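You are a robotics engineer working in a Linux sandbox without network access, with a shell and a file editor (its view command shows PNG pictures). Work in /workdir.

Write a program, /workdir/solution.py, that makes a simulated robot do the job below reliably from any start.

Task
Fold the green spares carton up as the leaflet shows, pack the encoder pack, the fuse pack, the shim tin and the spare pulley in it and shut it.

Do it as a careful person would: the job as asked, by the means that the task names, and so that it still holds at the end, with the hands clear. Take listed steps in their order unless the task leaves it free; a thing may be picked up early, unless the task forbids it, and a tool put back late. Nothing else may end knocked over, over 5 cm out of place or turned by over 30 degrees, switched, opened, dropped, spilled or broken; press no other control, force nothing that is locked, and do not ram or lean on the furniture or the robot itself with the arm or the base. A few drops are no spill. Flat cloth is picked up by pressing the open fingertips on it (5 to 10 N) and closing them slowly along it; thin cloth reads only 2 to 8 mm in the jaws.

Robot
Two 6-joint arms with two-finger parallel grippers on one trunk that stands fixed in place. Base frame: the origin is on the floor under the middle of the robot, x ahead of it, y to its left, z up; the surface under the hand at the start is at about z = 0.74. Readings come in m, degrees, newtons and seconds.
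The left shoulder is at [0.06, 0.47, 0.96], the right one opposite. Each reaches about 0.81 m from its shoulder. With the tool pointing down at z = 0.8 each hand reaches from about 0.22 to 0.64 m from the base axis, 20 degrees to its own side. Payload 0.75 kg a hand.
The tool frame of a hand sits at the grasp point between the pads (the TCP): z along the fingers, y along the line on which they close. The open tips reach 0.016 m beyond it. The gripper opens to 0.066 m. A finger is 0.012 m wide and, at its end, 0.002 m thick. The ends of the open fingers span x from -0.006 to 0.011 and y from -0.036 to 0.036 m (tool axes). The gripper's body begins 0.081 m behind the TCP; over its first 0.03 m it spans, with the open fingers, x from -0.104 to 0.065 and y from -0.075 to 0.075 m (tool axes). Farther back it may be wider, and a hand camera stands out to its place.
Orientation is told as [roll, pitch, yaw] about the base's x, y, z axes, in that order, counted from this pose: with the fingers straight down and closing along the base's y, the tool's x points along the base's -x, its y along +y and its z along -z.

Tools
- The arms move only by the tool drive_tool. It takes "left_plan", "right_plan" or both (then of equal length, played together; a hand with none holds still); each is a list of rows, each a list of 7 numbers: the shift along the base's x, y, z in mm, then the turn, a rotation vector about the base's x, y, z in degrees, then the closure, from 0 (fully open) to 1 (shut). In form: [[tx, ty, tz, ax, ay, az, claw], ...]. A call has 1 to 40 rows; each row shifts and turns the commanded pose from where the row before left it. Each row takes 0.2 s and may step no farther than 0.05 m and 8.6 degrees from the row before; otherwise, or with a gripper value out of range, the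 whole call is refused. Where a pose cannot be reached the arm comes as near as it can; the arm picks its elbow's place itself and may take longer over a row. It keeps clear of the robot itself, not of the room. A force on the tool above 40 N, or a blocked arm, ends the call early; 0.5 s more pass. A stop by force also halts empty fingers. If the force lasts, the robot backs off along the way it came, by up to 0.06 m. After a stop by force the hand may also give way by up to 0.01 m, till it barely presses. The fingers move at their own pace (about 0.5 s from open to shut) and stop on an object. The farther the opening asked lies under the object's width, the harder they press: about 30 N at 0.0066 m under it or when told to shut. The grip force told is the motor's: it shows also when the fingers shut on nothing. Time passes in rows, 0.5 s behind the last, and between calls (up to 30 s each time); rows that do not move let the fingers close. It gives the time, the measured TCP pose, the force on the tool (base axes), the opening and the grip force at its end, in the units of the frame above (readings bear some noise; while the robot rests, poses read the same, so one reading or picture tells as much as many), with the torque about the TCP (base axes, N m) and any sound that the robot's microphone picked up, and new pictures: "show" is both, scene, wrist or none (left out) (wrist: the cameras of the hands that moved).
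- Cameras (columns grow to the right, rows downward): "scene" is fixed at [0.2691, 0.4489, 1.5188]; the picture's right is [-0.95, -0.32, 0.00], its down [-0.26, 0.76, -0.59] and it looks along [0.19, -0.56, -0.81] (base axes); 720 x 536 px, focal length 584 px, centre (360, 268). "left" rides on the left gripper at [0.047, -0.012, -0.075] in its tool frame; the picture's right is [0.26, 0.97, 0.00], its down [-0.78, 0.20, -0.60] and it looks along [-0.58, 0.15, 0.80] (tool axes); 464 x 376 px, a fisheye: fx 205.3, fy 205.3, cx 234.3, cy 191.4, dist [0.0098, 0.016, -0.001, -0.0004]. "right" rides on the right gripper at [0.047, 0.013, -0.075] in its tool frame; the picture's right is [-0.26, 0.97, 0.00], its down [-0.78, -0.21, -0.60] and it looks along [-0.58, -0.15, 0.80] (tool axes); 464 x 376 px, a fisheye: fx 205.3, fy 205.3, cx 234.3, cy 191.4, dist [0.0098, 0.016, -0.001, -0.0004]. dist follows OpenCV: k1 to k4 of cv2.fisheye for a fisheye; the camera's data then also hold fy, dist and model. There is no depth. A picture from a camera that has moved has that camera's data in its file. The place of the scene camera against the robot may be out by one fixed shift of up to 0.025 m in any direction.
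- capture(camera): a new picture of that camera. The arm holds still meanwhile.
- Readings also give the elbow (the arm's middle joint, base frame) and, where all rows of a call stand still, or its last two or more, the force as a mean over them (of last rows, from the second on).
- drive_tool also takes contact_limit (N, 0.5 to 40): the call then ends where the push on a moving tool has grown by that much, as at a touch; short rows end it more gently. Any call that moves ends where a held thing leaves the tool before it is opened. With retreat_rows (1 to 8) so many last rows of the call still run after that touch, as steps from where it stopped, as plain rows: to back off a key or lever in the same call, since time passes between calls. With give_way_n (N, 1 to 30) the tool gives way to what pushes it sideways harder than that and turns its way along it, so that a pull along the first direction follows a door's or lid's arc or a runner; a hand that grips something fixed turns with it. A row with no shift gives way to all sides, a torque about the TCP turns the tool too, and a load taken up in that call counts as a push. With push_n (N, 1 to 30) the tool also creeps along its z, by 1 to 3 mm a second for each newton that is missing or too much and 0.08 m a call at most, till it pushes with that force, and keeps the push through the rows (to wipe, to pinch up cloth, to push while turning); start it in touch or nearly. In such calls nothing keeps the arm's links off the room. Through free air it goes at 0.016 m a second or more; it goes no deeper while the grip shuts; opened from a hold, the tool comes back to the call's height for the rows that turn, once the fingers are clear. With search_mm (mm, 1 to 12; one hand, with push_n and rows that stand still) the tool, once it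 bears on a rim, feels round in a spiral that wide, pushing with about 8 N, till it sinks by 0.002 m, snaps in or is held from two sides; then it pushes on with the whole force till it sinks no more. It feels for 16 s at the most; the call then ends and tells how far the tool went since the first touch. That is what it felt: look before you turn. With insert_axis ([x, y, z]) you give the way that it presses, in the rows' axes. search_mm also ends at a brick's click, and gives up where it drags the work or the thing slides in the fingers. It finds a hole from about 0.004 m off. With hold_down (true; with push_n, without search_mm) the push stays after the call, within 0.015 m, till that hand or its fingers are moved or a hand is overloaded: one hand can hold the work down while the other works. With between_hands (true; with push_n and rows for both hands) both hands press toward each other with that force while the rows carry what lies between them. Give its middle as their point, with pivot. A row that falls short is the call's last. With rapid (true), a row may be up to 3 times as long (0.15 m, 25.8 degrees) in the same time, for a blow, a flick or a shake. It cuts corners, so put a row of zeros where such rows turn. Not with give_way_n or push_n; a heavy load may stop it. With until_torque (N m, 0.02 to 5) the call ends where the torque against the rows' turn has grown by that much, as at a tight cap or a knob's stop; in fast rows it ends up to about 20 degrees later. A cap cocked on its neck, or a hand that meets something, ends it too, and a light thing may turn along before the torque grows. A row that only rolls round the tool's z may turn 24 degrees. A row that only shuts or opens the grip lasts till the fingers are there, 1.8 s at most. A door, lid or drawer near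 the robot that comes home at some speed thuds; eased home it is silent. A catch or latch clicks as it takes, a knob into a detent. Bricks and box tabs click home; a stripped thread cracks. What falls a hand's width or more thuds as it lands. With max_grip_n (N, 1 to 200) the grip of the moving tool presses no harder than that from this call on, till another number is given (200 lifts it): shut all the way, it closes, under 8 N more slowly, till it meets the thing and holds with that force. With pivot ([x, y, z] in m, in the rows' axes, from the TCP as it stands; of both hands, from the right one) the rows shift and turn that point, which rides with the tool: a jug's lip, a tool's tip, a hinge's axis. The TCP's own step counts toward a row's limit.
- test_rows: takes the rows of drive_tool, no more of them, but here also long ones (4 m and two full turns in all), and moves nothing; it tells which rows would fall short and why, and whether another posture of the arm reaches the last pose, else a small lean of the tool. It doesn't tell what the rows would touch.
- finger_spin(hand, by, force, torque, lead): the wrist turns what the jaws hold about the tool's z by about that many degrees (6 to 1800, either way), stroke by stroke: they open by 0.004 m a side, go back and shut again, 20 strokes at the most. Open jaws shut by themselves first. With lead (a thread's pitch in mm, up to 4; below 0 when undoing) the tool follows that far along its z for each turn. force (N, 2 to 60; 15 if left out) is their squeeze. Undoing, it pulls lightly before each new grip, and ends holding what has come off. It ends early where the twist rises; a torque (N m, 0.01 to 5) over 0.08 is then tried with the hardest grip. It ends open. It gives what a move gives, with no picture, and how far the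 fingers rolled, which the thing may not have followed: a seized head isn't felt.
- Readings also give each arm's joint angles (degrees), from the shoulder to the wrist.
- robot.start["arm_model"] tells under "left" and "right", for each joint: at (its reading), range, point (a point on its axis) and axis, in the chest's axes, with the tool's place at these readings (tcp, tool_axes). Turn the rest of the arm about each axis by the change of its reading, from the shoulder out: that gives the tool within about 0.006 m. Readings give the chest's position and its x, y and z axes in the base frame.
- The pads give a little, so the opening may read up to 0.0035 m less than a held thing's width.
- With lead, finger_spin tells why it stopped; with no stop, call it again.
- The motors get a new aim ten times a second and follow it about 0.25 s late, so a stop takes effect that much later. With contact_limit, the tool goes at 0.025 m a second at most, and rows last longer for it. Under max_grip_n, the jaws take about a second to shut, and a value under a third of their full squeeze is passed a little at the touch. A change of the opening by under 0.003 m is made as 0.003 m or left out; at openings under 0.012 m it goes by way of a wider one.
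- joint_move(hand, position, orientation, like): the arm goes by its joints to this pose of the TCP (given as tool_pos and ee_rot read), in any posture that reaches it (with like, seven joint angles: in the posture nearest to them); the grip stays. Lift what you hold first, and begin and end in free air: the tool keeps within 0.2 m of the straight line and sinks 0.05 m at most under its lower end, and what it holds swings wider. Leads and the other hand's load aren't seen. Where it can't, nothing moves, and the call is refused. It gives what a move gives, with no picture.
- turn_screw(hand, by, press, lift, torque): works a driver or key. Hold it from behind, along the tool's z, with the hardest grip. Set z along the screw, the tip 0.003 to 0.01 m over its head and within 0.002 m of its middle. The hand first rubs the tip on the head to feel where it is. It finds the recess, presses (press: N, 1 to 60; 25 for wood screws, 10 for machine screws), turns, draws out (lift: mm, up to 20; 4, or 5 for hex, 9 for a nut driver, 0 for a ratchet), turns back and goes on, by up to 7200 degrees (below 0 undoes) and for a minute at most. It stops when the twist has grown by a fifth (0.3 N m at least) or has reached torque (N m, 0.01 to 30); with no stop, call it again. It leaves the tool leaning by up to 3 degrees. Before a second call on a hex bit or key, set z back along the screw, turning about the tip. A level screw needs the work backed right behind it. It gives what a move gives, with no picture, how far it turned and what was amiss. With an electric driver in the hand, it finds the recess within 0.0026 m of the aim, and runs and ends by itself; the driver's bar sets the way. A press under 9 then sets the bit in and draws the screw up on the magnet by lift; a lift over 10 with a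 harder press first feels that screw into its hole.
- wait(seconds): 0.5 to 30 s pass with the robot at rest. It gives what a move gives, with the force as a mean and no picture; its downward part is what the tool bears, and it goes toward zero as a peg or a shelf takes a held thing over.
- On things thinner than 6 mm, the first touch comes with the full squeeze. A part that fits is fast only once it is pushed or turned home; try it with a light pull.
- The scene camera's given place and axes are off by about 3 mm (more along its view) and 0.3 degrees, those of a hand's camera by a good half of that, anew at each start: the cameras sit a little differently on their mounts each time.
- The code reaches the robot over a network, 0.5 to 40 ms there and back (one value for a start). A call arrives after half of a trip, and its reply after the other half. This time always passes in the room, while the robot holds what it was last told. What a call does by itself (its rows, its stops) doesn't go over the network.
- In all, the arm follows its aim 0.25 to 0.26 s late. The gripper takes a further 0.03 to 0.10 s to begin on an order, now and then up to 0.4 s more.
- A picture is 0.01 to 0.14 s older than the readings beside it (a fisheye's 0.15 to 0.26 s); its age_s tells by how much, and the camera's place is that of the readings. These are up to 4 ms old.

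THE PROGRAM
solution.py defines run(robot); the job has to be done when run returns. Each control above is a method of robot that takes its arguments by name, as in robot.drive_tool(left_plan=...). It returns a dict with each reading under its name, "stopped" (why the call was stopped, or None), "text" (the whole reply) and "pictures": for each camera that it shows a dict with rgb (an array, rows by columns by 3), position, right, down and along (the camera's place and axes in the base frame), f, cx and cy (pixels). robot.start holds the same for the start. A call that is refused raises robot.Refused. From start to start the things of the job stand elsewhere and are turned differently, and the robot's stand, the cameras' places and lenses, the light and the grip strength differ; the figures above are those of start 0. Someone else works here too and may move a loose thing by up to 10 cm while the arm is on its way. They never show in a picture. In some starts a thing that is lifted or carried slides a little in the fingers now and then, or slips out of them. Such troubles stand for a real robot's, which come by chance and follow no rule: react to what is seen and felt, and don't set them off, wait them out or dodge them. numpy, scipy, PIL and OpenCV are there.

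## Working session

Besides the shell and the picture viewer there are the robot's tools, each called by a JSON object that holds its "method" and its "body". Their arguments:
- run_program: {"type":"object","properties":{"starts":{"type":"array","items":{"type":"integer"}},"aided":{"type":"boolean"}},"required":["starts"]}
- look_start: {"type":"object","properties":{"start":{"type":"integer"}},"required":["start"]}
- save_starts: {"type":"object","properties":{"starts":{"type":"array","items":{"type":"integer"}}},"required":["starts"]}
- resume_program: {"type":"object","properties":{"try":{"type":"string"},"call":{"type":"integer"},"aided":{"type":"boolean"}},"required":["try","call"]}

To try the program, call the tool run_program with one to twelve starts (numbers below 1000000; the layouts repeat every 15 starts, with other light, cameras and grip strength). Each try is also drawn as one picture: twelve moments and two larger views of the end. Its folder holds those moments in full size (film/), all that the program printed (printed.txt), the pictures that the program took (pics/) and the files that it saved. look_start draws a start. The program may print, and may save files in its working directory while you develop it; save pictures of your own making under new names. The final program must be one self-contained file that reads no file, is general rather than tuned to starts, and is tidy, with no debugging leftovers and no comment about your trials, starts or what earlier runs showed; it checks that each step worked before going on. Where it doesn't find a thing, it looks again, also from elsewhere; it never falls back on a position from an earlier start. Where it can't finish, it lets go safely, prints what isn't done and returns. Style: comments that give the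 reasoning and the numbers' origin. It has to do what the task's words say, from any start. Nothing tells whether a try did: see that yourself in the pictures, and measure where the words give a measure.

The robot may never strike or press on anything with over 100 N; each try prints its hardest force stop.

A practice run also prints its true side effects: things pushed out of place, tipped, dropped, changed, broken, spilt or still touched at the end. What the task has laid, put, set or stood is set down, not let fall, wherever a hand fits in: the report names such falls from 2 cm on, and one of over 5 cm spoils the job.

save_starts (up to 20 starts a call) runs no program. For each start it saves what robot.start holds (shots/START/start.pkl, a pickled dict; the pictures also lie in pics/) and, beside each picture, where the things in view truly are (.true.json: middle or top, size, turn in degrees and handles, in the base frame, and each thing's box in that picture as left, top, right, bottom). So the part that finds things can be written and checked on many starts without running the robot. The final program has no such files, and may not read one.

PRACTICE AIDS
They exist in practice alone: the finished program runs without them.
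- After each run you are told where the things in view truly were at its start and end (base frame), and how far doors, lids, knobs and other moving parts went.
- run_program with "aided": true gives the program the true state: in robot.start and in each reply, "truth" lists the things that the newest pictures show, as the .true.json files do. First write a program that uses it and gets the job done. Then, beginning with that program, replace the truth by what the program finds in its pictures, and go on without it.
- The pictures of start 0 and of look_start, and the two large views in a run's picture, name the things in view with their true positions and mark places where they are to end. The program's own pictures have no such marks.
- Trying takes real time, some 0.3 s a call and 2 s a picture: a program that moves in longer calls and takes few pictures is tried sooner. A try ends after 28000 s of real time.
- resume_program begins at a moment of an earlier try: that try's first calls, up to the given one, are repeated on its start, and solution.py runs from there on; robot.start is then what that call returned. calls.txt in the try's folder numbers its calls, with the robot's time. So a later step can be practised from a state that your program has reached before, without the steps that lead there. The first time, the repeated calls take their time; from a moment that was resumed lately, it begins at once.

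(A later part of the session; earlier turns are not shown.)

```bash
cd /workdir; cat src/e_table.py
```

```text
# ---------------------------------------------------------------- laying the table out

# Places for the left fingertips to look down from (x, y, lean away from the robot). From the
# first the two cameras see all but what the fingers hide; the others look behind them.
LOOKOUTS = [(350, 190, 0), (470, 110, 10), (330, 290, 0), (480, 250, 15), (280, 110, 0)]
LOOKOUT_HEIGHT = 240  # over the tallest thing on the table, the 210 mm roller


def anchor(carton, views):
    """A view only tells where the carton is from that hand, whose yaw may be 4 degrees out. The
    line between the two hands is known better, so all is moved to where they need least fixing."""
    k = [0, 1, 5]
    levers = [np.array([[1, 0, -y], [0, 1, x], [0, 0, 1]])
              for x, y in (np.radians(view.tcp[:2] - carton.pose[:2]) for view in views)]
    by = np.linalg.lstsq(np.vstack([A / view.trust[k, None] for A, view in zip(levers, views)]),
                         np.concatenate([((view.guess - view.fix) / view.trust)[k] for view in views]), rcond=None)[0]
    carton.pose += by
    for A, view in zip(levers, views):
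        view.fix[k] += A @ by


def survey(bot, wanted=(), unsure=()):
    """Looks down with both hands till the carton and the wanted items have been seen."""
    missing, carton = set(wanted), None
    for x, y, lean in LOOKOUTS:
        bot.use(1)
        for arm in bot.arms:
            arm.tip = BETWEEN
        bot.glide(*([To((*arm.at[:2], max(arm.at[2], LOOKOUT_HEIGHT - 60))),
                     To((x, y * arm.side, LOOKOUT_HEIGHT), ry(-lean), OPEN)] for arm in bot.arms))
        views = [bot.view(arm) for arm in bot.arms]
        for arm, view in zip(bot.arms, views):
            if not arm.mount.any():
                arm.mount = mount_error(view, arm.pose[1], arm.opening)
                view.mount = arm.pose[1] @ arm.mount
        guess = (carton or bot.carton or Carton((400, 0, 0))).copy()
        if carton is None:
            search(guess, views, (120, 120, 42) if bot.carton and (x, y, lean) == LOOKOUTS[0] else (144, 204, 90))
        shown = []
        for view in views:
            # From across the carton, a flap that lies looks like one that stands.
            judged = {name: unsure[name] for name in unsure if not (shown and name.startswith('left'))}
            found = locate(carton or guess, view, (3, 3, 1) if carton else (30, 30, 10), judged)
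            if found is None:
                view.fix = view.guess
            else:
                carton = bot.carton = found
                shown.append(view)
        if len(shown) == 2:
            anchor(carton, shown)
        for arm, view in zip(bot.arms, views):
            arm.fix = view.fix
            missing -= set(bot.table.take_in(view, arm.side))
        bot.table.note_tall()
        if carton and not missing:
            return
    raise Trouble('not found: ' + ', '.join(sorted(missing) + ['the carton'] * (carton is None)))


# Where the carton is folded (x, y, yaw), and the room that it and the hands need there: toward the
# robot, away from it, to the right and to the left. Both arms reach all of its front there.
TO_FOLD = (395, 0, 0), 145, 215, 185, 185


# Outermost points of a hand's body in tool axes: the rail's ends and both cameras.
BODY = np.array([(x, y, -78) for x in (-15, 25) for y in (-75, 75)]
                + [(x, y, z) for x, z in ((66, -72), (66, -105), (-105, -90), (-105, -140)) for y in (-28, 28)])


def within_reach(arm, at, R):
    """Whether a hand can stand there, 25 mm short of its full reach, with its body over the
    trays and clear of the robot's platform (x < 172, up to 90 mm over the table)."""
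    p, tool = arm.as_read(V(*at), R)
    q = inverse(arm.shoulder, p, tool, V(-50 * arm.side, 20, 80, 0, 80, 0))
    body = p + BODY @ tool.T - TABLE * UP
    return (in_range(q) and 40 < q[2] < 165 and q[1] < 62 and 15 < q[4] and abs(q[5]) < 160
            and body[:, 2].min() > 35 and np.all((body[:, 0] > 185) | (body[:, 2] > 102)))


Grasp = namedtuple('Grasp', 'arm name yaw lean width')
GRASP_HEIGHT = 5  # of the fingertips over an item's foot
CARRIED = GRASP_HEIGHT + 40  # over the trays' rims
ITEM_GRIP = 8     # N: many times an item's weight, and light on the card packs
PACKING_LEAN = -12  # keeps the hand's cameras off the open lid


def choose_grasp(bot, name, to_pack):
    """The most upright grasp that has room for the fingers, across the narrow side if it can be.
    To go in the carton it has to be across that side and at the packing lean, or it is None."""
    pose, (length, width, _) = bot.table.items[name], ITEMS[name]
    room, options = room_round(bot.table.taken(but=name)), []
    for arm in bot.arms:
        for by in range(0, 360, 90 if length > width else 15):
            yaw, span = wrap(pose[2] + by), length if by % 180 else width
            fingers = pose[:2] + np.outer((1, -1), rz(yaw)[:2, 1]) * (span / 2 + 15)
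            tight = max(0, 20 - room[cell(fingers)].min())
            cost = abs(yaw + 20 * arm.side) / 60 + 4 * (span > width) + tight + 6 * (arm.side * pose[1] < 0)
            if abs(yaw) < 150 and (not to_pack or span == width and tight < 10):
                options += [(cost + abs(lean) / 8, Grasp(arm, name, yaw, lean, span))
                            for lean in ([PACKING_LEAN] if to_pack else range(-36, 37, 12))]
    for _, grasp in sorted(options, key=lambda option: option[0]):
        if all(within_reach(grasp.arm, (*pose[:2], z), rz(grasp.yaw) @ ry(grasp.lean)) for z in (GRASP_HEIGHT, 80)):
            return grasp
    if not to_pack:
        raise Trouble(f'the {name} is out of reach')
    return None


def over(xy, z, yaw, lean, width=None):
    """Fingers that lean reach a little past the item's middle, so that their pads lie on it."""
    return To(V(*xy[:2], z) - rz(yaw)[:, 0] * 7 * sind(lean), rz(yaw) @ ry(lean), width)


def transfer(bot, arm, to, height=110):
    """Brings an empty hand to a place by way of a height that clears the open carton's walls."""
    there = V(*to.at)
    bot.glide(**bot.way(arm, [To((*arm.at[:2], max(arm.at[2], height))),
                              To((*there[:2], max(there[2], height)), to.R, to.width), to]))


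def pick_up(bot, name, to_pack=False):
    """Takes an item in the fingers, looking at it from close by first. Returns the grasp."""
    bot.use(1)
    for _ in range(4):
        pose, grasp = bot.table.items[name], choose_grasp(bot, name, to_pack) or choose_grasp(bot, name, False)
        arm, _, yaw, lean, width = grasp
        arm.tip = BETWEEN
        transfer(bot, arm, over(pose, 60, yaw, lean, OPEN))
        view = bot.view(arm)
        seen = find_item(view, colours(view), name, pose, 140)
        if seen is None:
            survey(bot, [name])
            continue
        turned = wrap(seen[2] - pose[2], 180) if 'pack' in name else 0
        bot.table.items[name] = seen
        if norm(seen[:2] - pose[:2]) < 22 and abs(turned) < 15:
            break
    else:
        raise Trouble(f'the {name} is not where it was seen')
    arm.fix, yaw = view.fix, yaw + turned
    bot.glide(**bot.way(arm, [over(seen, 27, yaw, lean, min(OPEN, width + 22))]), within=2)
    bot.move(**bot.way(arm, [over(seen, GRASP_HEIGHT, yaw, lean)]), step=8, rest=1)
    if arm.at[2] > GRASP_HEIGHT + 7:
        raise Trouble(f'the fingers do not get down beside the {name}')
    bot.move(**bot.way(arm, [To(width=0)]), rest=4, max_grip_n=ITEM_GRIP)
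    arm.load = grasp._replace(yaw=yaw)
    check_held(arm.load)
    return arm.load


def is_held(grasp):
    return grasp.width - 6 < grasp.arm.opening < grasp.width + 4  # the pads give by up to 3.5 mm


def check_held(grasp):
    if not is_held(grasp):
        raise Trouble(f'the {grasp.name} is not in the fingers')


def set_down(bot, grasp, xy, yaw, floor, gap):
    """Lowers the held item on to a surface and lets go by `gap` only when it stands there."""
    arm = grasp.arm
    bot.glide(**bot.way(arm, [over(xy, floor + GRASP_HEIGHT + 24, yaw, grasp.lean)]), within=2, step=15)
    check_held(grasp)
    down = over(xy, floor + GRASP_HEIGHT - 1, yaw, grasp.lean)
    down.force = -2 * UP
    bot.move(**bot.way(arm, [down]), step=6, rest=2)
    if arm.at[2] > down.at[2] + 10:
        raise Trouble(f'the {grasp.name} does not get down')
    bot.move(**bot.way(arm, [To(width=min(OPEN, arm.opening + gap))]), rest=2, max_grip_n=200)
    arm.load = None
    bot.move(**bot.way(arm, [To(arm.at + 25 * arm.as_true(*arm.goal)[1][:, 2])]), step=10)


def kept_clear(bot):
    """The lane that the hands work in and all that the blank sweeps on its way there."""
    taken = (abs(MAP[..., 1] - bot.place[1]) < 200).astype('u1')
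    for share in np.linspace(0, 1, 8):
        pose = bot.carton.pose + share * (bot.place - bot.carton.pose)
        for panel in PANELS.values():
            paint(taken, pose[:2] + np.array(panel.outline) @ rz(pose[2])[:2, :2].T)
    return taken


def in_the_way(bot, name):
    return room_round(kept_clear(bot))[cell(bot.table.items[name])] < 35


def lay_aside(bot, grasp):
    """Puts the held item on the nearest free spot from which it can be packed, square to the robot."""
    arm, name, pose = grasp.arm, grasp.name, bot.table.items[grasp.name]
    lane, room = room_round(kept_clear(bot)), room_round(bot.table.taken(but=name) | (1 - bot.table.seen))
    x, y = MAP[::6, ::6, 0], MAP[::6, ::6, 1]
    cost = norm(MAP[::6, ::6] - pose[:2]) + 20 * np.maximum(0, 65 - room[::6, ::6])
    inward, headroom = arm.shoulder[:2] - MAP[::6, ::6], room_round(bot.table.tall)
    forearm = MAP[::6, ::6] + 130 * inward / norm(inward)[..., None]  # so far it is under the roller's top
    cost += 20 * np.maximum(0, np.maximum(120 - headroom[::6, ::6], 80 - headroom[cell(forearm)]))
    cost[(lane[::6, ::6] < 48) | (x < bot.table.edge() + 50) | (y * arm.side < 0) | (abs(y) > 360)] = np.inf
    square_on = 0 if grasp.width == ITEMS[name][1] else 90
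    yaw = grasp.yaw - wrap(grasp.yaw - square_on, 180) if 'pack' in name else grasp.yaw
    spots = MAP[::6, ::6].reshape(-1, 2)[np.argsort(cost, None)[:np.isfinite(cost).sum()]]
    spot, yaw = next(((s, w) for s in spots for w in (yaw, grasp.yaw)
                      if within_reach(arm, (*s, GRASP_HEIGHT), rz(w) @ ry(grasp.lean))
                      and all(within_reach(arm, (s[0] + off, s[1], z), ry(PACKING_LEAN))
                              for off in (-8, 20) for z in (GRASP_HEIGHT, 80))),
                     (pose[:2], grasp.yaw))
    try:
        bot.glide(**bot.way(arm, [over(pose, CARRIED, grasp.yaw, grasp.lean), over(spot, CARRIED, yaw, grasp.lean)]), step=22)
        set_down(bot, grasp, spot, yaw, 0, 18)
    finally:
        if arm.load and is_held(grasp):  # something is in the arm's way there
            paint(bot.table.tall, footprint(V(*spot, 0), (20, 20, 0)))
    bot.table.items[name] = V(*spot, pose[2] + yaw - grasp.yaw)
    if in_the_way(bot, name):
        raise Trouble(f'there is no free spot for the {name}')


def make_room(bot):
    """Lays aside the items that lie where the carton is to be folded. Someone may move one
    meanwhile, so it ends with a look that finds none there."""
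    for _ in range(4):
        survey(bot, ITEMS)
        if bot.place is None:
            bot.place = bot.table.station(*TO_FOLD)
        names = [name for name in ITEMS if in_the_way(bot, name)]
        if not names:
            return
        for name in names:
            lay_aside(bot, pick_up(bot, name))
    raise Trouble('the items do not stay aside')


# ---------------------------------------------------------------- holding the carton

SLANT = rx(-45)             # near hand: the lower finger can slide under a flap
PRESS = rx(30) @ rz(-90)    # far hand: both fingertips down, the body out of the way
SIDES = ['left side', 'right side']
ASTRAY = 36                 # so far the work may push the blank before it is slid back


def press_down(bot, at, force, width=None, R=None):
    """Sets the far fingertips on card that lies on the table, wherever they meet it."""
    arm = bot.far
    bot.glide(far=[To(V(*at) + 9 * UP, R, width)], within=2.5)
    bot.move(far=[To(at, force=-6 * UP)], step=5, rest=1)
    for _ in range(3):
        here = arm.at
        arm.settle()
        bot.move(far=[To(force=-force * UP)], rest=1)
        if here[2] - arm.at[2] < 2:
            break
    if abs(arm.at[2] - at[2]) > 9:
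        raise Trouble('the holding fingers do not rest on the card')
    bot.holder = Holder(arm, force, force / 2)


def hover(bot, u, v, look=True, yaw=0, width=OPEN):
    """Brings the far hand over the place it is to hold. While the carton lies tilted on a finger
    it cannot be measured, and the hand's last fix for this attitude is used."""
    arm = bot.far
    arm.tip = BETWEEN
    way = [To((u, v - 10, 90), rz(yaw) @ PRESS, OPEN), To((u, v, 35 if width == OPEN else 55))]
    if look:
        bot.approach(arm, way)
        arm.hold_fix = arm.fix
    else:
        arm.fix = arm.hold_fix
        bot.glide(far=way)
    bot.move(far=[To(width=width)])


def hold(bot, u, v, force=14, **how):
    """The far hand presses the carton on the table."""
    hover(bot, u, v, **how)
    press_down(bot, (u, v, CARD), force)


def let_go(bot, height=90):
    """The holder takes its force off before it rises, so that it doesn't drag the carton."""
    if bot.holder:
        bot.holder, here = None, bot.far.at
        bot.far.settle()
        bot.move(far=[To(here)] + [To(width=30), To(), To()] * (bot.far.width == 0) + [To(here + 9 * UP)], step=3)
        bot.glide(far=[To(V(*here[:2], height) - V(0, 10, 0))])


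def park(bot, arm):
    """The way up and out to an arm's own side of the place, clear of the open lid."""
    f, arm.tip = arm.frame, BETWEEN
    there = f.axes.T @ (V(bot.place[0], bot.place[1] + arm.side * 200, TABLE + 150) - f.origin)
    return [To((*arm.at[:2], max(arm.at[2], 110))), To(there, f.axes.T @ rx(-30 * arm.side) @ f.mirror, OPEN)]


def work_from(bot, side):
    """Makes the hand on that side the near one, with both hands out of each other's way."""
    let_go(bot)
    bot.use(side, on_carton=True)
    bot.glide(park(bot, bot.near), park(bot, bot.far))


def slide(bot, pose):
    """Slides the blank to a pose; fingertips grip the card better than the table does. It takes
    both hands, for it pivots under one. Between raised sides they stand one behind the other."""
    flat = max(bot.carton.angles[name] for name in SIDES) < 5
    lid_y = bot.carton.pose[1] + 100 * sind(bot.carton.pose[2])  # the nearer hand reaches back there
    for side in (1, -1):
        bot.use(side, on_carton=True)
        spot = (0, -85) if flat else (0 if side * lid_y > 0 else 100, -35)
        hold(bot, *spot, 9, yaw=10 - side * bot.carton.pose[2] / 2)  # the wrist is near the end of its roll
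    arms, old, new = (bot.near, bot.far), bot.near.frame, Frame(pose, bot.side)
    R = old.axes.T @ new.axes
    ends = [To(old.axes.T @ (new.origin - old.origin) + R @ arm.at, R @ arm.as_true(*arm.goal)[1]) for arm in arms]
    for arm, end in zip(arms, ends):
        end.force = 3 * (end.at - arm.at) / max(norm(end.at - arm.at), 10) - 9 * UP
    for _ in range(3):
        bot.move(*([end] for end in ends), step=10, swing=3, rest=1)
        short = [(end.at - arm.at) * [1, 1, 0] for arm, end in zip(arms, ends)]
        if norm(short).max() < 4:
            break
        for arm, end, gap in zip(arms, ends, short):
            end.force[:2] = np.clip(end.force + 0.7 * arm.spring() @ gap, -8, 8)[:2]
    bot.carton.pose, bot.holder = pose.copy(), None
    bot.use(bot.side, on_carton=True)
    bot.move(*([To(arm.at), To(arm.at + 12 * UP)] for arm in arms), step=4)
    bot.glide(*([To(arm.at + 60 * UP)] for arm in arms))
    bot.look(bot.far)


def lay_out(bot, within=12):
    """Slides the blank to its place unless it is seen within so many mm of it, and a quarter as many degrees."""
    side = bot.side
    for _ in range(4):
        if norm(bot.carton.pose[:2] - bot.place[:2]) < within and abs(bot.carton.pose[2]) < within / 4:
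            return
        work_from(bot, 1)
        slide(bot, bot.place)
        work_from(bot, side)
    raise Trouble('the blank does not slide into place')
```

```bash
cd /workdir; cat src/f_front.py
```

```text
# ---------------------------------------------------------------- folding: sides and front

# Card springs back: a crease keeps some 0.6 of the angle it was held at, and takes about ten
# seconds to get there. So each is folded past its right angle, as far as it goes, and held.
DWELL = 9
# A slanted fingertip meets the table at a height of 3 +- 2 mm, and jams if it is pushed along it.
SKIM = 6


def check_fold(bot, name, expected, least):
    bot.carton.angles[name] = expected
    bot.look(bot.near, unsure={name: (0, expected + 20)})
    if bot.carton.angles[name] < least:
        raise Trouble(f'the {name} stands at {bot.carton.angles[name]:.0f} degrees only')


# A finger's edges, from the middle of its tip's inner edge, for a hand that points down.
FINGER = np.array([(x, y, z) for z in np.arange(0, 70, 2.) for x in (-5 - 0.206 * z, 0, 5 + 0.305 * z)
                   for y in (0.07 * z, 2 + min(0.412 * z, 30))])


def touch(name, angles, u, v, R, fingers=(1,)):
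    """Where a fingertip is when the finger (1 the near one, -1 the other) just touches a panel's
    outer face, the tip being over the point (u, v) of the flat blank; and the way to push."""
    Q, t = placed(angles)[name]
    points = np.vstack([FINGER * [1, side, 1] for side in fingers]) @ R.T @ Q + [u, v, 0]
    flat = [i for i in family(name) if NAMES[i] == name or NAMES[i] not in angles]
    on = np.isin(panel_at(points[:, :2]), flat)
    return Q @ V(u, v, -points[on, 2].max()) + t, Q[:, 2]


def round_u(angle, radius, hinge=91.5):
    """A point on the left side's swing, the way out from its hinge and the way on."""
    out = V(0, cosd(angle), sind(angle))
    return V(0, hinge, CARD / 2) + radius * out, out, np.cross((1, 0, 0), out)


def prise_up(bot):
    """No finger gets under flat card, and friction on a flap's edge is too weak to crease it.
    So the far flap is pinned and the whole blank lifted by its near edge: the long lever creases
    the far flap, and the near finger ends under the near one."""
    arm = bot.near
    hover(bot, 0, -104)
    arm.tip = LOWER
    bot.approach(arm, [To((0, 150, 80), SLANT, OPEN), To((0, 146, 22))], moved=False)
    slant_fix = arm.fix
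    bot.approach(arm, [To((0, 146, 22), rx(-10))], moved=False)  # nearly upright, the tip keeps the edge
    press_down(bot, (0, -104, CARD), 14)  # after the looks: a flap that is bent already tilts the blank
    edge = V(0, 135.3, 0)
    bot.glide([To(edge + (0, 8, 7))], within=2)
    bot.move([To(edge + (0, 8, -1), force=-UP), To(edge + (0, 3, -1), force=-UP)], step=4)
    away = arm.frame.axes.T @ (arm.pose[0] - arm.shoulder) * [1, 1, 0]
    away *= 1.2 / norm(away)  # pushing along the arm, where it is stiff

    def poke(angle):
        at, out, on = round_u(angle, 226.8, -91.5)
        return To(at, force=away - 8 * out + on)

    def lift(angle):
        at, _, on = round_u(angle, 214, -91.5)
        return To(at, force=on)

    bot.move([To(edge, force=away + (0, -8, -3))], step=4, rest=1)
    bot.move([poke(a) for a in (0, 0.5, 1, 2, 3, 5, 8, 12, 16, 20, 24, 28)], step=8)
    if arm.at[1] < poke(28).at[1] - 13:  # in free air, this push takes it 17 mm on
        raise Trouble('the fingertip has slipped over the edge')
    bot.wait(4)
    bot.move([poke(a) for a in (24, 20, 16, 12)] + [To(poke(12).at), To(round_u(12, 245, -91.5)[0])], step=12)
    arm.fix = slant_fix
    bot.glide([To((0, 155, 25), SLANT), To((0, 146, 12))], step=15)
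    bot.move([To((0, 141, SKIM)), To((0, 123, SKIM))] + [lift(a) for a in (10, 20, 30, 36, 42)], step=12)
    bot.wait(5)
    bot.move([lift(a) for a in (30, 20, 10)] + [To((0, 123, SKIM))], step=15)
    let_go(bot, 50)
    bot.carton.angles[f'{bot.far.name} side'] = 16
    hold(bot, 0, -15, look=False)


def fold_side(bot):
    lay_out(bot, ASTRAY)
    arm, name = bot.near, bot.mine('side')
    if bot.carton.angles[name] < 10:
        prise_up(bot)
    else:
        hold(bot, 0, -15)
        arm.tip = LOWER
        bot.approach(arm, [To((0, 150, 80), SLANT, OPEN), To((0, 146, 22))], unsure={name: (0, 105)})
        bot.glide([To((0, 143, 9))], within=2)
        bot.move([To((0, 139, SKIM - 1)), To((0, 125, SKIM))], step=6)

    def push(angle, force=0):
        at, _, on = round_u(angle, 33)
        return To(at, force=force * on)

    bot.move([push(a, 4) for a in np.linspace(15, 110, 7)], step=10, rest=2)
    bot.carton.angles[name] = 110
    bot.look(arm, unsure={name: (80, 130)})
    bot.servo([push(125, 4), push(137, 5), push(145, 7), push(152, 8)], again=1)
    bot.wait(DWELL + 2)
    bot.move([push(a) for a in range(140, 60, -15)] + [To((0, 120, 30))], step=10)
    bot.glide([To((0, 140, 70))])
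    ears = [bot.mine('front ear'), bot.mine('back ear')]
    bot.carton.angles.update({name: 95, ears[0]: -42, ears[1]: -42})  # the base has bent the ears out
    bot.look(arm, unsure={name: (0, 105), ears[0]: (-55, 5), ears[1]: (-55, 5)})
    if bot.carton.angles[name] < 85:
        raise Trouble(f'the {name} has not stayed up')
    # A side that leans in would dig its ear into the base: the inner finger draws it out a little.
    bot.glide([To((0, 130, 60), rx(-12))])
    bot.move([To((0, 130, 16)), To((0, 168, 16), force=(0, 1, 0)), To((0, 150, 16)), To((0, 150, 60))], step=10)
    bot.carton.angles[name] -= 12


def sweep_ear(bot, name, push, top):
    """`push` gives the hand's place for an angle of the ear, a force and a standoff."""
    def start(up):
        return push(bot.carton.angles[name], back=14, up=up)

    known = bot.carton.angles[name]
    way = [To(start(up).at, start(up).R, max(start(up).width, 40)) for up in (75, 46)]  # shut, it sees little
    bot.approach(bot.near, way, unsure={name: (known - 12, known + 12)})
    bot.glide([start(40)], within=2.5)
    bot.move([start(0)], step=12)
    bot.move([push(a, 1.5) for a in np.arange(bot.carton.angles[name], top - 10, 15)], step=10, swing=8)
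    bot.servo([push(top, 1.5)], again=1)
    bot.wait(DWELL)
    bot.move([push(a) for a in np.arange(top - 15, 80, -15)] + [push(75, back=7)], step=12, swing=8)
    bot.glide([push(75, back=7, up=58)], step=20)


def fold_front_ear(bot):
    """The ear is taken in the fork of the fingers and pushed low down, by a finger that leans
    back and rolls with it. Pushed at its top, it would bend the side with it."""
    lay_out(bot, ASTRAY)
    hold(bot, 24, -44)
    bot.near.tip = BETWEEN

    def push(angle, force=0, back=0, up=0):
        along, width = V(-cosd(angle), -sind(angle), 0), np.interp(angle, (10, 45), (48, 28))
        R = turn(along * np.clip(angle / 7, 0, 16)) @ rz(min(0.75 * angle, 92))
        angles = {'left side': bot.carton.angles[bot.mine('side')], 'left front ear': angle}
        at, on = touch('left front ear', angles, -99, 103, R)
        return To(at - back * on + up * UP - R[:, 1] * width / 2, R, width, force * on)

    sweep_ear(bot, bot.mine('front ear'), push, 133)
    check_fold(bot, bot.mine('front ear'), 80, 68)


def raise_front_wall(bot):
    """The far hand lifts the carton by its side, for the near finger to get under the front."""
    lay_out(bot, ASTRAY)
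    near, far, R = bot.near, bot.far, rx(-48)
    aside = rz(-18) @ R  # keeps the camera off the robot's platform
    near.tip, far.tip = LOWER, BETWEEN
    side = bot.carton.angles[f'{far.name} side']

    def pinch(lift, radius=24, width=0):
        tilt = ry(lift / 4.2)  # the carton rocks on its lid's end
        at = V(200, 0, 0) + tilt @ V(-235, -91.5 - radius * cosd(side), 1.5 + radius * sind(side))
        return To(at, tilt @ rx(90 - side + min(lift / 3, 6)), width)

    under = V(-140, 72, SKIM + 2)
    bot.approach(far, [pinch(0, 95, 33), pinch(0, 62, 33)])
    bot.approach(near, [To(under + (0, 30, 90), aside, OPEN), To(under + (0, 28, 22))], moved=False)
    bot.glide([To(under + (0, 26, 8))], [pinch(0, 52, 33)], within=2)
    bot.move(far=[pinch(0, width=33), pinch(0)], step=15, rest=3, max_grip_n=20)
    bot.move(far=[pinch(28)], step=10, rest=1)
    bot.move([To(under + (0, 25, 2)), To(under)], step=10)
    bot.move(far=[pinch(2), pinch(2, width=33)], step=12, rest=2, max_grip_n=200)
    bot.move(far=[pinch(0, 80, 33)], step=15)
    hold(bot, 60, -25, 15, look=False)
    bot.look(near, unsure={'front wall': (0, bot.carton.angles['front wall'] + 27)})

    def push(angle, force=3.5):
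        out, on = V(-cosd(angle), 0, sind(angle)), V(sind(angle), 0, cosd(angle))
        return To(V(-61.5 - 12, 72, 1.5 - 12) + 72 * out - 1.5 * on, rz(min(0, (angle - 60) * 0.4)) @ R, force=force * on)

    bot.move([push(a) for a in (20, 30, 45, 60)], step=10)
    bot.servo([push(a) for a in (75, 86, 88)])  # past 90 it would shut the sides out
    bot.wait(DWELL)
    bot.move([push(a, 0) for a in (80, 65, 50, 42)], step=12)
    bot.glide([To(push(42).at + (0, 40, 25))], step=20)
    check_fold(bot, 'front wall', 52, 40)


def square_sides(bot):
    """A crease rests anywhere in a band of 13 degrees, and the work on ears and front leaves
    the sides at its outer end. The inner wall cannot be rolled over them then. So both hands
    nudge them upright, which also keeps the carton in its place."""
    flip = V(1, -1, 1)

    def both(*way):
        return way, [To(to.at * flip, to.R * np.outer(flip, flip), OPEN, to.force * flip) for to in way]

    def push(angle, force=0, back=0, up=0):
        at, _, on = round_u(angle, 33)
        return To(at - (back + CARD / 2) * on + up * UP, SLANT, OPEN, force * on)

    bot.near.tip, bot.far.tip = LOWER, LOWER * flip
    for arm, way in zip((bot.near, bot.far), both(push(75, back=25, up=60), push(75, back=25, up=10))):
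        bot.approach(arm, way, moved=arm is bot.near)
    bot.glide(*both(push(75, back=6)), within=2.5)
    bot.move(*both(push(75), push(88, 1.5), push(98, 3)), step=4, rest=4)
    bot.move(*both(push(88), push(75, back=8)), step=5)
    bot.glide(*both(push(75, back=20, up=50)))


SPRUNG_BACK = {'front wall': 51, 'wall top': 20, 'inner wall': 30}  # if the tabs do not hold
PINCHED_AT = 56  # v of a tab


def roll_inner_wall(bot):
    """One finger rolls the inner wall over; the other comes down outside the front wall.
    Returns the force that keeps them down."""
    arm, v, R = bot.near, PINCHED_AT, rz(90)
    bot.carton.angles.update({'left side': 89, 'right side': 89})
    hold(bot, 60, -25, 15)
    start = bot.carton.angles['front wall']
    bent = bot.carton.angles['wall top'] + bot.carton.angles['inner wall']  # if it has sprung back out
    rest, arm.tip = start + bent, BETWEEN

    def roll(angle, force=0, drag=0, back=0):
        """`angle` is the sum of the three creases."""
        front = np.interp(angle, (rest, 90 + 1.6 * bent), (start, 90))
        top = min(angle - front, 92)
        at, on = touch('inner wall', {'front wall': front, 'wall top': top, 'inner wall': angle - front - top},
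                       -141 - max(0, 90 - angle) / 5, v, R, (-1,))
        width = 24 if angle < 85 else 56  # narrow near the robot's platform
        force = force * min(1, (angle - rest) / 40) * on + drag * np.cross((0, -1, 0), on)
        return To(at - back * on - (width / 2, 0, 0), R, width, force)

    def sink(u, z, width, force):
        """`u` is the inner finger's. The wall's end gets past it in jaws over 47 mm wide, so they narrow first."""
        return To((u - width / 2, v, z), R, width, (2, 0, -force))

    first = roll(rest, back=7 + bent / 4)
    bot.approach(arm, [To(first.at + (0, 20, 55), R, first.width), To(first.at + (0, 0, 30))])
    bot.glide([first], within=2)
    bot.carton.angles.update(SPRUNG_BACK)
    bot.move([roll(a, 2.5) for a in np.r_[rest, np.arange(rest + 10, 82, 10)]], step=12)
    rolls = (88, 3), (100, 5), (120, 6), (140, 6), (160, 6), (178, 7, 1), (195, 8, 2), (208, 8, 3)
    extra = bot.servo([roll(*r) for r in rolls if r[0] > rest + 5])
    sinks = (-39, 29, 42, 6), (-33, 24, 37, 6), (-28, 19, 37, 6), (-25, 14, 37, 6), (-25, 9, 37, 4), (-27, 6, 36, 3)
    return bot.servo([sink(*s) for s in sinks], extra, (0, 0, 1))


def press_tabs_home(bot):
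    """With the wall still pinched, the far hand presses on its top; the tabs click into their
    slots as the pinch opens."""
    near, far = bot.near, bot.far
    let_go(bot)
    bot.carton.angles.update({'left side': 90, 'right side': 90, 'left front ear': 90, 'right front ear': 90,
                              'front wall': 90, 'wall top': 75, 'inner wall': 105})
    bot.approach(far, [To((-56, -60, 80), rx(20), OPEN)])
    bot.glide(far=[To((-56, -60, 55), width=0)], within=2)
    bot.move(far=[To((-56, -60, 46), force=-f * UP) for f in (4, 4, 12, 20, 26)], step=4, rest=2)
    bot.move([To(width=20)], rest=3)
    here = far.at
    bot.move(far=[To(here), To(here + 10 * UP)], step=5)
    bot.glide([To(near.at + 70 * UP)], [To((-56, -90, 100), width=OPEN)], step=20)
    if not bot.clicked:
        bot.carton.angles.update(SPRUNG_BACK)
        raise Trouble('the tabs have not clicked')


def lock_front(bot):
    lay_out(bot, ASTRAY)
    arm = bot.near
    if bot.carton.angles['front wall'] < 78:
        bot.clicked = False
        square_sides(bot)
        press = roll_inner_wall(bot)
        foot = To((arm.at[0] - 14, PINCHED_AT, 5), width=0, force=press)
    else:  # after a mishap, with the inner wall jammed on the base or already home
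        arm.tip, foot = BETWEEN, To((-58, PINCHED_AT, 6), width=0)
        bot.carton.angles.update({'wall top': 80, 'inner wall': 100})
        bot.approach(arm, [To((-58, PINCHED_AT, 105), rz(90), 40), To((-58, PINCHED_AT, 75))])
        bot.glide([To((-58, PINCHED_AT, 54))], within=2)
        bot.move([To(foot.at)], step=8)
    bot.pinch(arm, [foot], 'double wall')  # at its foot, the jaws bring the tabs over their slots
    if arm.at[2] > 16:
        raise Trouble('the inner wall has slipped past the finger')
    bot.carton.pose[:2] += arm.frame.axes[:2, 0] * (arm.at[0] + 63 - arm.opening / 2)
    bot.use(bot.side, on_carton=True)
    press_tabs_home(bot)
    bot.carton.angles.update({'wall top': 90, 'inner wall': 90})
    check_fold(bot, 'front wall', 90, 82)
```

```bash
cd /workdir; cat src/g_back.py src/h_shut.py src/i_run.py
```

```text
# ---------------------------------------------------------------- folding: back and lid

# The lid is too far off to be worked on from the back. So the carton is drawn in for its wings,
# and turned across, its lid to the left arm, for all that hinges the other way. These are its
# poses and the room needed there, as in TO_FOLD. A slanted finger clears a tray 80 mm from its tip.
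FOR_WING = {1: ((345, 0, 0), 80, 205, 130, 205), -1: ((345, 0, 0), 80, 205, 205, 130)}
ACROSS = (385, -110, 90), 105, 105, 80, 320
TO_PACK = (345, 0, 0), 80, 100, 130, 130
TO_SHUT = (385, -25, 90), 105, 105, 120, 200
HANGING = rz(-90)  # the hands as they hang, seen from the carton that stands across
FLAPS = dict.fromkeys(('left wing', 'right wing', 'tuck'), 90)
AT_WING = rz(20) @ SLANT  # turned in, the hand stays clear of the trays


def fold_back_ear(bot):
    """It has to stay nearly square, or the rising back wall jams under it."""
    lay_out(bot, ASTRAY)
    R = rx(-15)
    hold(bot, -2, -35, width=24)
    bot.near.tip = BETWEEN

    def push(angle, force=0, back=0, up=0):
        at, on = touch('left back ear', {'left side': 90, 'left back ear': angle}, 94, 116, R, (1, -1))
        return To(at - back * on + up * UP, R, 0, force * on)

    sweep_ear(bot, bot.mine('back ear'), push, 159)
    check_fold(bot, bot.mine('back ear'), 92, 86)


def grip_front(bot, v=0, lean=12):
    """The far hand pinches the locked front wall, above anything that lies in the carton."""
    arm, R = bot.far, rx(lean) @ HANGING
    arm.tip = BETWEEN
    tip = V(-58, v, 28 if bot.table.packed or v else 18)
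    bot.approach(arm, [To(tip + R[:, 2] * 85, R, 36), To(tip + R[:, 2] * 50)])
    bot.glide(far=[To(tip + R[:, 2] * (54 - tip[2]) / R[2, 2])], within=2)
    bot.pinch(arm, [To(tip), To(width=0)], 'front wall')
    bot.holder = Holder(arm, 4, 12)


def carry(bot, where):
    """Drags the carton to a pose by its front wall, and keeps hold of it."""
    arm, pose = bot.far, bot.table.station(*where)
    grip_front(bot)
    old, new = arm.frame, Frame(pose, bot.side)
    Q, here, R = old.axes.T @ new.axes, arm.at, arm.as_true(*arm.goal)[1]
    there = old.axes.T @ (new.origin - old.origin) + Q @ here
    bot.carton.pose = pose
    bot.move(far=[To(here + 4 * UP), To(there + 4 * UP, Q @ R), To(there, force=-4 * UP)], step=12, swing=4, rest=2)
    pose[:2] += (old.axes @ (arm.at - there))[:2]
    bot.holder = Holder(arm, 4, 12)
    bot.use(bot.side, on_carton=True)


def bring(bot, where):
    """Carries the carton to a pose unless it is seen to stand there."""
    for _ in range(3):
        off = bot.carton.pose - bot.table.station(*where)
        if norm(off[:2]) < 15 and abs(off[2]) < 7:
            return
        carry(bot, where)
        let_go(bot)
        bot.look(bot.far)
        bot.glide(far=park(bot, bot.far))
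    raise Trouble('the carton does not go where it is carried')


def lift_lid(bot, push, top):
    """Bends the back wall's crease, which has the longer lever, and lets it down again."""
    start = bot.carton.angles['back wall']
    bot.move([push(a, 1) for a in np.arange(start + 5, top - 5, 8)], step=12)
    bot.servo([push(top, 1)], again=1)
    bot.wait(DWELL)
    bot.move([push(a, 0) for a in np.linspace(top - 6, top / 2, 8)], step=12)


def float_lid(bot):
    """Leaves the lid off the table, so that a finger gets under its flaps."""
    near, far, under = bot.near, bot.far, V(175, 108, SKIM + 1)
    carry(bot, FOR_WING[bot.side])
    near.tip, R = LOWER, far.as_true(*far.goal)[1]
    bot.move(far=[To(width=20)], rest=1)  # in the fingers it stands askew
    bot.approach(near, [To(under + (-12, 45, 85), AT_WING, OPEN), To(under + (-10, 40, 20))])
    here = far.at
    bot.glide([To(under + (-10, 32, 6))], within=2)
    bot.move(far=[To(here, width=0), To(), To(), To(here + 20 * UP, ry(-5) @ R)], step=10, rest=1)
    bot.move([To(under + (-8, 24, 1)), To(under)], step=10)
    bot.move(far=[To(here, R, force=-6 * UP)], step=10, rest=1)
    bot.holder = Holder(far, 6, 12)

    def push(angle, force):
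        at, on = touch('left wing', {'back wall': angle}, *under[:2], AT_WING)
        return To(V(*at[:2], max(at[2], SKIM)), force=3 * force * on)

    lift_lid(bot, push, 54)
    bot.move([push(14, 0), To(under), To(under + (-10, 35, 6))], step=12)
    let_go(bot)
    bot.glide([To(under + (-10, 40, 20))])
    check_fold(bot, 'back wall', 12, 6)
    bot.glide(far=park(bot, far))


def lower_lid(bot, spot, R, slope):
    """The far hand takes the floating lid down along its arc to a known slope."""
    arm, width = bot.far, 50
    arm.tip, lead = BETWEEN, abs(R[0, 1]) * width / 2  # the finger that meets the lid first

    def on_slope(angle, up=0):
        Q, t = placed({'back wall': angle})['lid']
        return To(Q @ V(spot[0] + lead, spot[1], CARD) + t + (-lead, 0, up), R, width)

    start = max(slope, bot.carton.angles['back wall'])
    bot.approach(arm, [on_slope(start, 80), on_slope(start, 25)], moved=False)
    bot.move(far=[on_slope(a) for a in np.linspace(start, slope, 3)], step=10)


# A flap of the lid: where the near finger lies under it (u, v), that hand's attitude and opening,
# the force that bends it there and how far; and where, how and how hard the far hand pins the lid.
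Flap = namedtuple('Flap', 'name spot R width force top pin pin_R pin_force')
WING_FOLD = Flap('left wing', (162, 111), AT_WING, OPEN, 7, 162, (140, -15), PRESS, 14)
TUCK_FOLD = Flap('tuck', (244, 0), HANGING @ rx(-42), 40, 9, 112, (170, 0), HANGING @ PRESS, 20)


def fold_flap(bot, flap):
    """The near finger goes under a flap while the lid floats, and folds it once the lid is pinned."""
    out, axis = flap.R[:, 2] * [1, 1, 0] / norm(flap.R[:2, 2]), V(*PANELS[flap.name].axis, 0)
    bot.near.tip = BETWEEN + (0, flap.width / 2, 0)

    def outside(by, z):
        return To(V(*flap.spot, z) + by * out, flap.R, flap.width)

    def push(angle, share=1):
        at, on = touch(flap.name, {flap.name: angle}, *flap.spot, flap.R)
        return To(V(*at[:2], max(at[2], SKIM)), force=share * flap.force * on)

    bot.approach(bot.near, [outside(52, 85), outside(48, 22)])
    lower_lid(bot, flap.pin, flap.pin_R, np.degrees(21 / (flap.spot[0] - 61.5)))  # 21 mm under the flap
    bot.glide([outside(26, 11)], within=2)
    bot.move([outside(16, SKIM + 1), outside(0, SKIM)], step=8)
    if (bot.near.at - outside(0, SKIM).at) @ out > 7:
        raise Trouble(f'the finger does not get under the {flap.name}')
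    press_down(bot, (*flap.pin, CARD), flap.pin_force)
    bot.move([push(a) for a in (15, 30, 45, 60)], step=10, rest=1)
    # The push takes up the play in the wrist, which moves the fingertip by up to 10 mm.
    name, floating = flap.name.replace('left', bot.near.name), bot.carton.angles['back wall']
    bot.carton.angles.update({'back wall': 0, name: 60})
    with suppress(Trouble):
        bot.look(bot.near, moved=False, unsure={name: (25, 90)})
    bot.carton.angles['back wall'] = floating
    angles, extra = [60, *range(75, flap.top - 5, 18), flap.top, flap.top], np.zeros(3)
    for before, angle in zip(angles, angles[1:]):  # unturned, the extra force would pull the tip off the edge
        extra = bot.servo([push(angle)], turn(axis * (angle - before)) @ extra)
    bot.wait(DWELL)
    bot.move([push(a, 0) for a in np.linspace(flap.top - 12, flap.top / 2, 6)], step=10)
    bot.glide([To(push(flap.top / 2).at + 110 * flap.R[:, 2] * [0.4, 0.4, 1])], step=20)
    bot.holder, here = None, bot.far.at
    bot.move(far=[To(here), To(here + (-1, 0, 15)), To(here + (-6, 0, 45))], step=6)
    bot.glide(far=park(bot, bot.far))


def fold_wing(bot):
    """It is left leaning in by some 6 degrees, and will go inside the wall by itself."""
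    if bot.carton.angles['back wall'] < 6:
        float_lid(bot)
    bring(bot, FOR_WING[bot.side])
    fold_flap(bot, WING_FOLD)
    bot.glide([To((135, 75, 90), rz(10) @ rx(-18))])
    check_fold(bot, bot.mine('wing'), 97, 90)


def fold_tuck(bot):
    """It is left some 20 degrees short of square: its spring against the front wall is what
    keeps the lid shut."""
    bring(bot, ACROSS)
    fold_flap(bot, TUCK_FOLD)
    bot.glide([To((255, 0, 90), HANGING @ rx(-15), OPEN)])
    check_fold(bot, 'tuck', 68, 55)


def raise_back_wall(bot):
    arm, R = bot.near, HANGING @ SLANT
    grip_front(bot)
    arm.tip = LOWER

    def push(angle, force):
        at, on = touch('lid', dict(FLAPS, **{'back wall': angle}), 203, 0, R)
        return To(V(*at[:2], max(at[2], SKIM)), R, OPEN, 2.5 * force * on)

    def beside(up):
        return To(push(bot.carton.angles['back wall'] - 7, 0).at + (38, 0, up), R, OPEN)

    bot.approach(arm, [beside(85), beside(25)], unsure={'back wall': (0, 60)})
    bot.move([beside(3), push(bot.carton.angles['back wall'] - 7, 0)], step=10)
    lift_lid(bot, push, 97)
    bot.glide([To(arm.at + (55, 0, 48))], step=20)  # along the fingers, or the upper one catches the tuck
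    check_fold(bot, 'back wall', 48, 35)

# ---------------------------------------------------------------- packing and shutting

# Each spare's place (u, v) in the order of packing. They leave room for the fingers, and for
# the tuck and the wings, which come down outside ROOM (least u, most u, most |v|).
SPOTS = {'encoder pack': (-10, 46), 'fuse pack': (25, -47), 'shim tin': (33, 3), 'spare pulley': (-18, -9)}
ROOM = -45, 58, 80
OVER_WALLS = GRASP_HEIGHT + 58


def in_carton(bot, pose):
    """A pose on the table as seen from the carton."""
    return V(*(pose[:2] - bot.carton.pose[:2]) @ rz(bot.carton.pose[2])[:2, :2], pose[2] - bot.carton.pose[2])


def fits(name, pose, margin=0):
    rim = footprint(pose, ITEMS[name], margin)
    return rim[:, 0].min() > ROOM[0] and rim[:, 0].max() < ROOM[1] and abs(rim[:, 1]).max() < ROOM[2]


def free_spot(bot, name):
    """The item's own spot, or the nearest one that the items already packed leave free."""
    others = [footprint(pose, ITEMS[other]).astype('f4') for other, pose in bot.table.packed.items()]

    def cost(spot):
        fingers = np.add(spot, np.outer((1, -1), (0, ITEMS[name][1] / 2 + 6)))
        rim = np.r_[footprint(V(*spot, 0), ITEMS[name]), fingers, [spot]]
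        gap = min((-cv2.pointPolygonTest(other, tuple(p), True) for other in others for p in rim), default=4)
        return norm(np.subtract(spot, SPOTS[name])) + 30 * max(0, 4 - gap)

    return min((spot for spot in product(range(-22, 37, 2), range(-52, 53, 2)) if fits(name, V(*spot, 0), 3)), key=cost)


def pack(bot, name):
    bring(bot, TO_PACK)
    seen = bot.table.items[name]
    if not fits(name, in_carton(bot, seen)):  # else it has slipped out just over its place
        seen = put_in(bot, name)
    if not fits(name, in_carton(bot, seen), -3):
        raise Trouble(f'the {name} lies in the way of the lid')
    bot.table.packed[name] = in_carton(bot, seen)
    del bot.table.items[name]


def put_in(bot, name):
    """Sets an item in the carton. Returns where it is seen to lie then."""
    grasp = pick_up(bot, name, to_pack=True)
    if grasp.lean != PACKING_LEAN or grasp.width > ITEMS[name][1]:
        lay_aside(bot, grasp)
        grasp = pick_up(bot, name, to_pack=True)
    arm, lean, spot = grasp.arm, grasp.lean, free_spot(bot, name)
    bot.glide(**bot.way(arm, [over(bot.table.items[name], CARRIED, grasp.yaw, lean)]), step=15)
    bot.use(1, on_carton=True)
    beside = (0, 165 * arm.side)
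    bot.glide(**bot.way(arm, [over(beside, CARRIED, 0, lean), over(beside, OVER_WALLS, 0, lean)]), step=22)
    check_held(grasp)
    bot.approach(arm, [over(spot, OVER_WALLS, 0, lean)])
    set_down(bot, grasp, spot, 0, CARD, 6)
    bot.glide(**bot.way(arm, [over(spot, 70, 0, lean), over((-15, 0), 80, 0, lean, OPEN)]))
    view = bot.look(arm)
    seen = find_item(view, colours(view), name, bot.carton.pose, 100, CARD)
    if seen is None:
        raise Trouble(f'the {name} is not to be seen in the carton')
    return seen


def behind_lid(angle, u, force=0, back_wall=90):
    """The shut fingers on the lid's back, at u of the blank; `angle` is the sum of its two creases."""
    R, back_wall = HANGING @ rx(-38), min(angle, back_wall)
    at, on = touch('lid', dict(FLAPS, **{'back wall': back_wall, 'lid': angle - back_wall}), u, 0, R, (1, -1))
    return To(at, R, 0, force * on)


def lid_slope(bot):
    return bot.carton.angles['back wall'] + bot.carton.angles['lid']


def get_behind_lid(bot):
    """Returns the lid's slope."""
    def behind(back, up, width=0):
        to = behind_lid(lid_slope(bot), 198, back_wall=bot.carton.angles['back wall'])
        return To(to.at + (back, 0, up), to.R, width)

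    bot.near.tip = BETWEEN
    unsure = {name: (max(0, bot.carton.angles[name] - 18), bot.carton.angles[name] + 18) for name in ('back wall', 'lid')}
    bot.approach(bot.near, [behind(55, 60, OPEN), behind(50, 40, OPEN)], unsure=unsure)
    bot.glide([behind(45, 35), behind(18, 3)], step=20)
    return lid_slope(bot)


def crease_lid(bot):
    """Bending the lid's crease would tip the carton over, so its front wall is pinched for the
    first 45 degrees, from aside, out of the flaps' way."""
    bring(bot, TO_SHUT)
    grip_front(bot, 55, -40)
    start = get_behind_lid(bot)
    bot.move([behind_lid(a, 198, 1.5) for a in np.r_[start:88:8, 88]], step=12)
    bot.servo([behind_lid(a, 196, 3) for a in (95, 105, 115, 125, 135)])
    bot.wait(DWELL)
    bot.move([behind_lid(a, 196) for a in range(125, 60, -10)], step=12)
    bot.holder, out = None, bot.far.at + 45 * bot.far.as_true(*bot.far.goal)[1][:, 2]
    bot.move(far=[To(width=20), To(), To(out)], step=10)
    bot.glide([To(bot.near.at + (30, 0, 25))])
    bot.carton.angles.update({'back wall': 54, 'lid': 24})


def on_lid(angle, force=0):
    """Near the crease the push cannot tip the carton, and is hard enough to hold it."""
    return behind_lid(angle, np.interp(angle, (80, 110), (190, 163)), force)


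AT_FRONT = HANGING @ rx(40)        # the far hand, leaning out of the tuck's swing
AJAR = {'back wall': 52, 'lid': 54}  # where the lid springs back to if the tuck does not hold it


def swing_lid_over(bot):
    """The far hand stands before the carton against the push. The tuck ends 30 mm over the wall."""
    start = get_behind_lid(bot)
    bot.far.tip = BETWEEN
    bot.approach(bot.far, [To((-100, 0, 120), AT_FRONT, OPEN), To((-85, 0, 80))], moved=False)
    bot.glide(far=[To((-80, 0, 70), width=0), To((-72, 0, 38))], step=20)
    bot.move(far=[To((-65, 0, 38))], step=5)
    bot.holder = Holder(bot.far, 0, 10)
    bot.servo([on_lid(a, np.interp(a, (80, 110, 130), (0.5, 3, 5))) for a in np.r_[min(start, 110):143:8, 147]])
    bot.holder = None
    bot.move(far=[To((-78, 0, 40))], step=6)


def under_tuck(slope, u):
    """The far tip at u, 6 mm lower than the tuck's end, which catches on a finger from 20 mm up.
    It stays over the wall, or the lid would wedge it there."""
    Q, t = placed({'back wall': 90, 'lid': slope - 90})['lid']
    crease = Q @ V(218, 0, CARD / 2) + t
    return V(u, 0, max(53, crease[2] - np.sqrt(35 ** 2 - min(crease[0] - u - 3, 28) ** 2) - 6))


class Tucking:
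    """The tuck would land on the front wall. So the far fingers, leaning so that their face is
    upright, push its end in and guide it down. The near hand counts from where it was when the
    lid was measured, and has to stay over the lid's arc, or it takes the carton along."""

    def __init__(self, bot):
        self.bot, near = bot, bot.near
        bot.glide(far=[To((-92, 0, 60)), To((-95, 0, 92), HANGING @ rx(27), OPEN)])
        bot.carton.angles.update({'back wall': 90, 'lid': 59})
        bot.look(bot.far, unsure={'lid': (46, 72), 'tuck': (8, 68)})
        self.start = lid_slope(bot)
        self.goal, self.at = (at - on_lid(self.start).at for at in (near.as_true(*near.goal)[0], near.at))
        self.force, self.extra, self.more = near.force, np.zeros(3), np.zeros(3)
        bot.carton.angles.update(AJAR)

    def slope(self):
        return self.start + 1.05 * ((on_lid(self.start).at + self.at) - self.bot.near.at)[2]

    def step(self, slope, press, u, push):
        """Moves both hands; the near one takes the far one's push. Returns the far one's goal."""
        near, face = self.bot.near, under_tuck((slope + self.slope()) / 2, u)
        self.bot.far.set_out()
        self.bot.move([To(on_lid(slope).at + self.goal, force=self.force + self.extra - (0.8 * push, 0, press))],
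                      [To(face, force=self.more + (push, 0, 0))], step=5)
        self.extra += near.sway(on_lid(self.slope()).at + self.at)
        return face

    def push_in(self, end):
        self.bot.glide(far=[To(width=0), To(), To(under_tuck(self.start, -88)), To(under_tuck(self.start, -77))],
                       within=2, step=15)
        for u, push in (-70, 0), (-65, 1), (-60, 2.5), (end - 5, 4), (end, 4), (end, 4):
            self.more = self.bot.far.make_up(self.more, self.step(self.start, 0, u, push), (1, 1, 0))

    def lid_goes_down(self, u):
        """On the wall's top the tuck would stop it at 162 degrees. Past that, the fingers make way."""
        press = 0
        while press < 14 and (before := self.slope()) < 174:
            self.step(before + 6, press, u - max(0, before - 166), 4)
            press += 4 * (self.slope() < before + 2)
        return self.slope() > 167


def tuck_in(bot):
    """If the tuck still meets the wall, the lid is let up again and the fingers push farther."""
    swing_lid_over(bot)
    for u in (-48, -45, -42):  # the wall's inner face is at -53
        hands = Tucking(bot)
        hands.push_in(u)
        if hands.lid_goes_down(u - 1):
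            break
        hands.step(hands.start, 0, u - 1, 4)
        hands.step(hands.start, 0, -80, 0)
    else:
        raise Trouble('the tuck does not go behind the front wall')
    bot.move([on_lid(177, 6)], [To(bot.far.at + (-9, 0, 3)), To((-78, 0, 56))], step=4)


def shut_lid(bot):
    if lid_slope(bot) < 165:
        bring(bot, TO_SHUT)
        tuck_in(bot)
    else:  # the tuck is in already
        bot.near.tip = BETWEEN
        bot.approach(bot.near, [To(on_lid(180).at + up * UP, on_lid(180).R, OPEN) for up in (70, 45)])
        bot.glide([To(on_lid(180).at + 20 * UP, width=0), To(), To()], within=2)
    bot.near.set_out(-5 * UP)
    bot.move([on_lid(180, 6), on_lid(185, 10)], step=4, rest=2)
    bot.wait(DWELL)
    bot.move([on_lid(182), To(on_lid(180).at + 25 * UP)], step=4)
    bot.carton.angles.update({'back wall': 88, 'lid': 90, 'tuck': 90})
    bot.glide([To((110, 0, 120), width=OPEN)], [To((-120, 0, 90), AT_FRONT, OPEN)])
    bot.wait(DWELL)
    bot.look(bot.far, unsure={'lid': (30, 96)})
    if lid_slope(bot) < 165:
        bot.carton.angles.update(AJAR, tuck=68)
    if lid_slope(bot) < 177:
        raise Trouble('the lid has not stayed shut')


# ---------------------------------------------------------------- the job

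TRIES = 4

# What each step does, the side of the hand that does it, how, and the creases it may leave anywhere.
Step = namedtuple('Step', 'what side do creases')
STEPS = [
    Step('clear a place', 0, make_room, []),
    Step('slide the blank there', 0, lay_out, []),
    Step('fold the right side up', -1, fold_side, SIDES),
    Step('fold the left side up', 1, fold_side, SIDES + ['left front ear', 'left back ear']),
    Step('fold the left front ear in', 1, fold_front_ear, ['left side', 'left front ear']),
    Step('fold the right front ear in', -1, fold_front_ear, ['right side', 'right front ear']),
    Step('fold the front wall up', -1, raise_front_wall, ['front wall']),
    Step('roll the inner wall in and lock it', -1, lock_front, ['front wall', 'wall top', 'inner wall']),
    Step('fold the right back ear in', -1, fold_back_ear, ['right back ear']),
    Step('fold the left back ear in', 1, fold_back_ear, ['left back ear']),
    Step('fold the left wing', 1, fold_wing, ['back wall', 'left wing']),
    Step('fold the right wing', -1, fold_wing, ['back wall', 'right wing']),
    Step('fold the tuck', 1, fold_tuck, ['back wall', 'tuck']),
    Step('fold the back wall up', 1, raise_back_wall, ['back wall']),
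    *(Step(f'pack the {name}', 1, partial(pack, name=name), []) for name in SPOTS),
    Step('crease the lid', 1, crease_lid, ['back wall', 'lid']),
    Step('shut the lid', 1, shut_lid, ['back wall', 'lid']),
]


def put_back(bot, grasp):
    """Returns an item that is still in the fingers to where it was taken from."""
    arm, pose = grasp.arm, bot.table.items[grasp.name]
    bot.use(1)
    bot.glide(**bot.way(arm, [To((*arm.at[:2], OVER_WALLS)), over(pose, OVER_WALLS, grasp.yaw, grasp.lean)]), step=15)
    set_down(bot, grasp, pose, grasp.yaw, 0, 18)


def clear_hands(bot):
    """Takes all force off, lets go and draws each hand back along its fingers."""
    bot.holder = None
    for arm in bot.arms:
        arm.settle()
    with suppress(Trouble):
        bot.move([To()], [To()])
    for arm in (bot.near, bot.far):
        if arm.load and is_held(arm.load):
            with suppress(Trouble):
                put_back(bot, arm.load)
        arm.load, width = None, min(OPEN, arm.opening + 14 * (arm.opening > 3))
        with suppress(Trouble):
            bot.move(**bot.way(arm, [To(width=width), To(), To(arm.at + 70 * arm.as_true(*arm.goal)[1][:, 2])]),
                     step=10, max_grip_n=200)


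def attempt(bot, step):
    """Does a step. If it goes wrong, the hands draw back, look at everything anew and try again."""
    for tried in range(TRIES):
        try:
            if tried:
                clear_hands(bot)
                survey(bot, set(ITEMS) - set(bot.table.packed), dict.fromkeys(step.creases, (-45 * ('ear' in step.what), 105)))
            if step.side:
                work_from(bot, step.side)
            step.do(bot)
            return True
        except Trouble as trouble:
            print(f'Trying to {step.what}: {trouble}')
    return False


def run(robot):
    bot = Bot(robot)
    done = len(list(takewhile(partial(attempt, bot), STEPS)))
    if done < len(STEPS):
        clear_hands(bot)
        print('Not done:', '; '.join(step.what for step in STEPS[done:]))
    else:
        print('The carton is folded, packed and shut.')
    with suppress(Trouble):
        if bot.place is not None:
            work_from(bot, 1)
```

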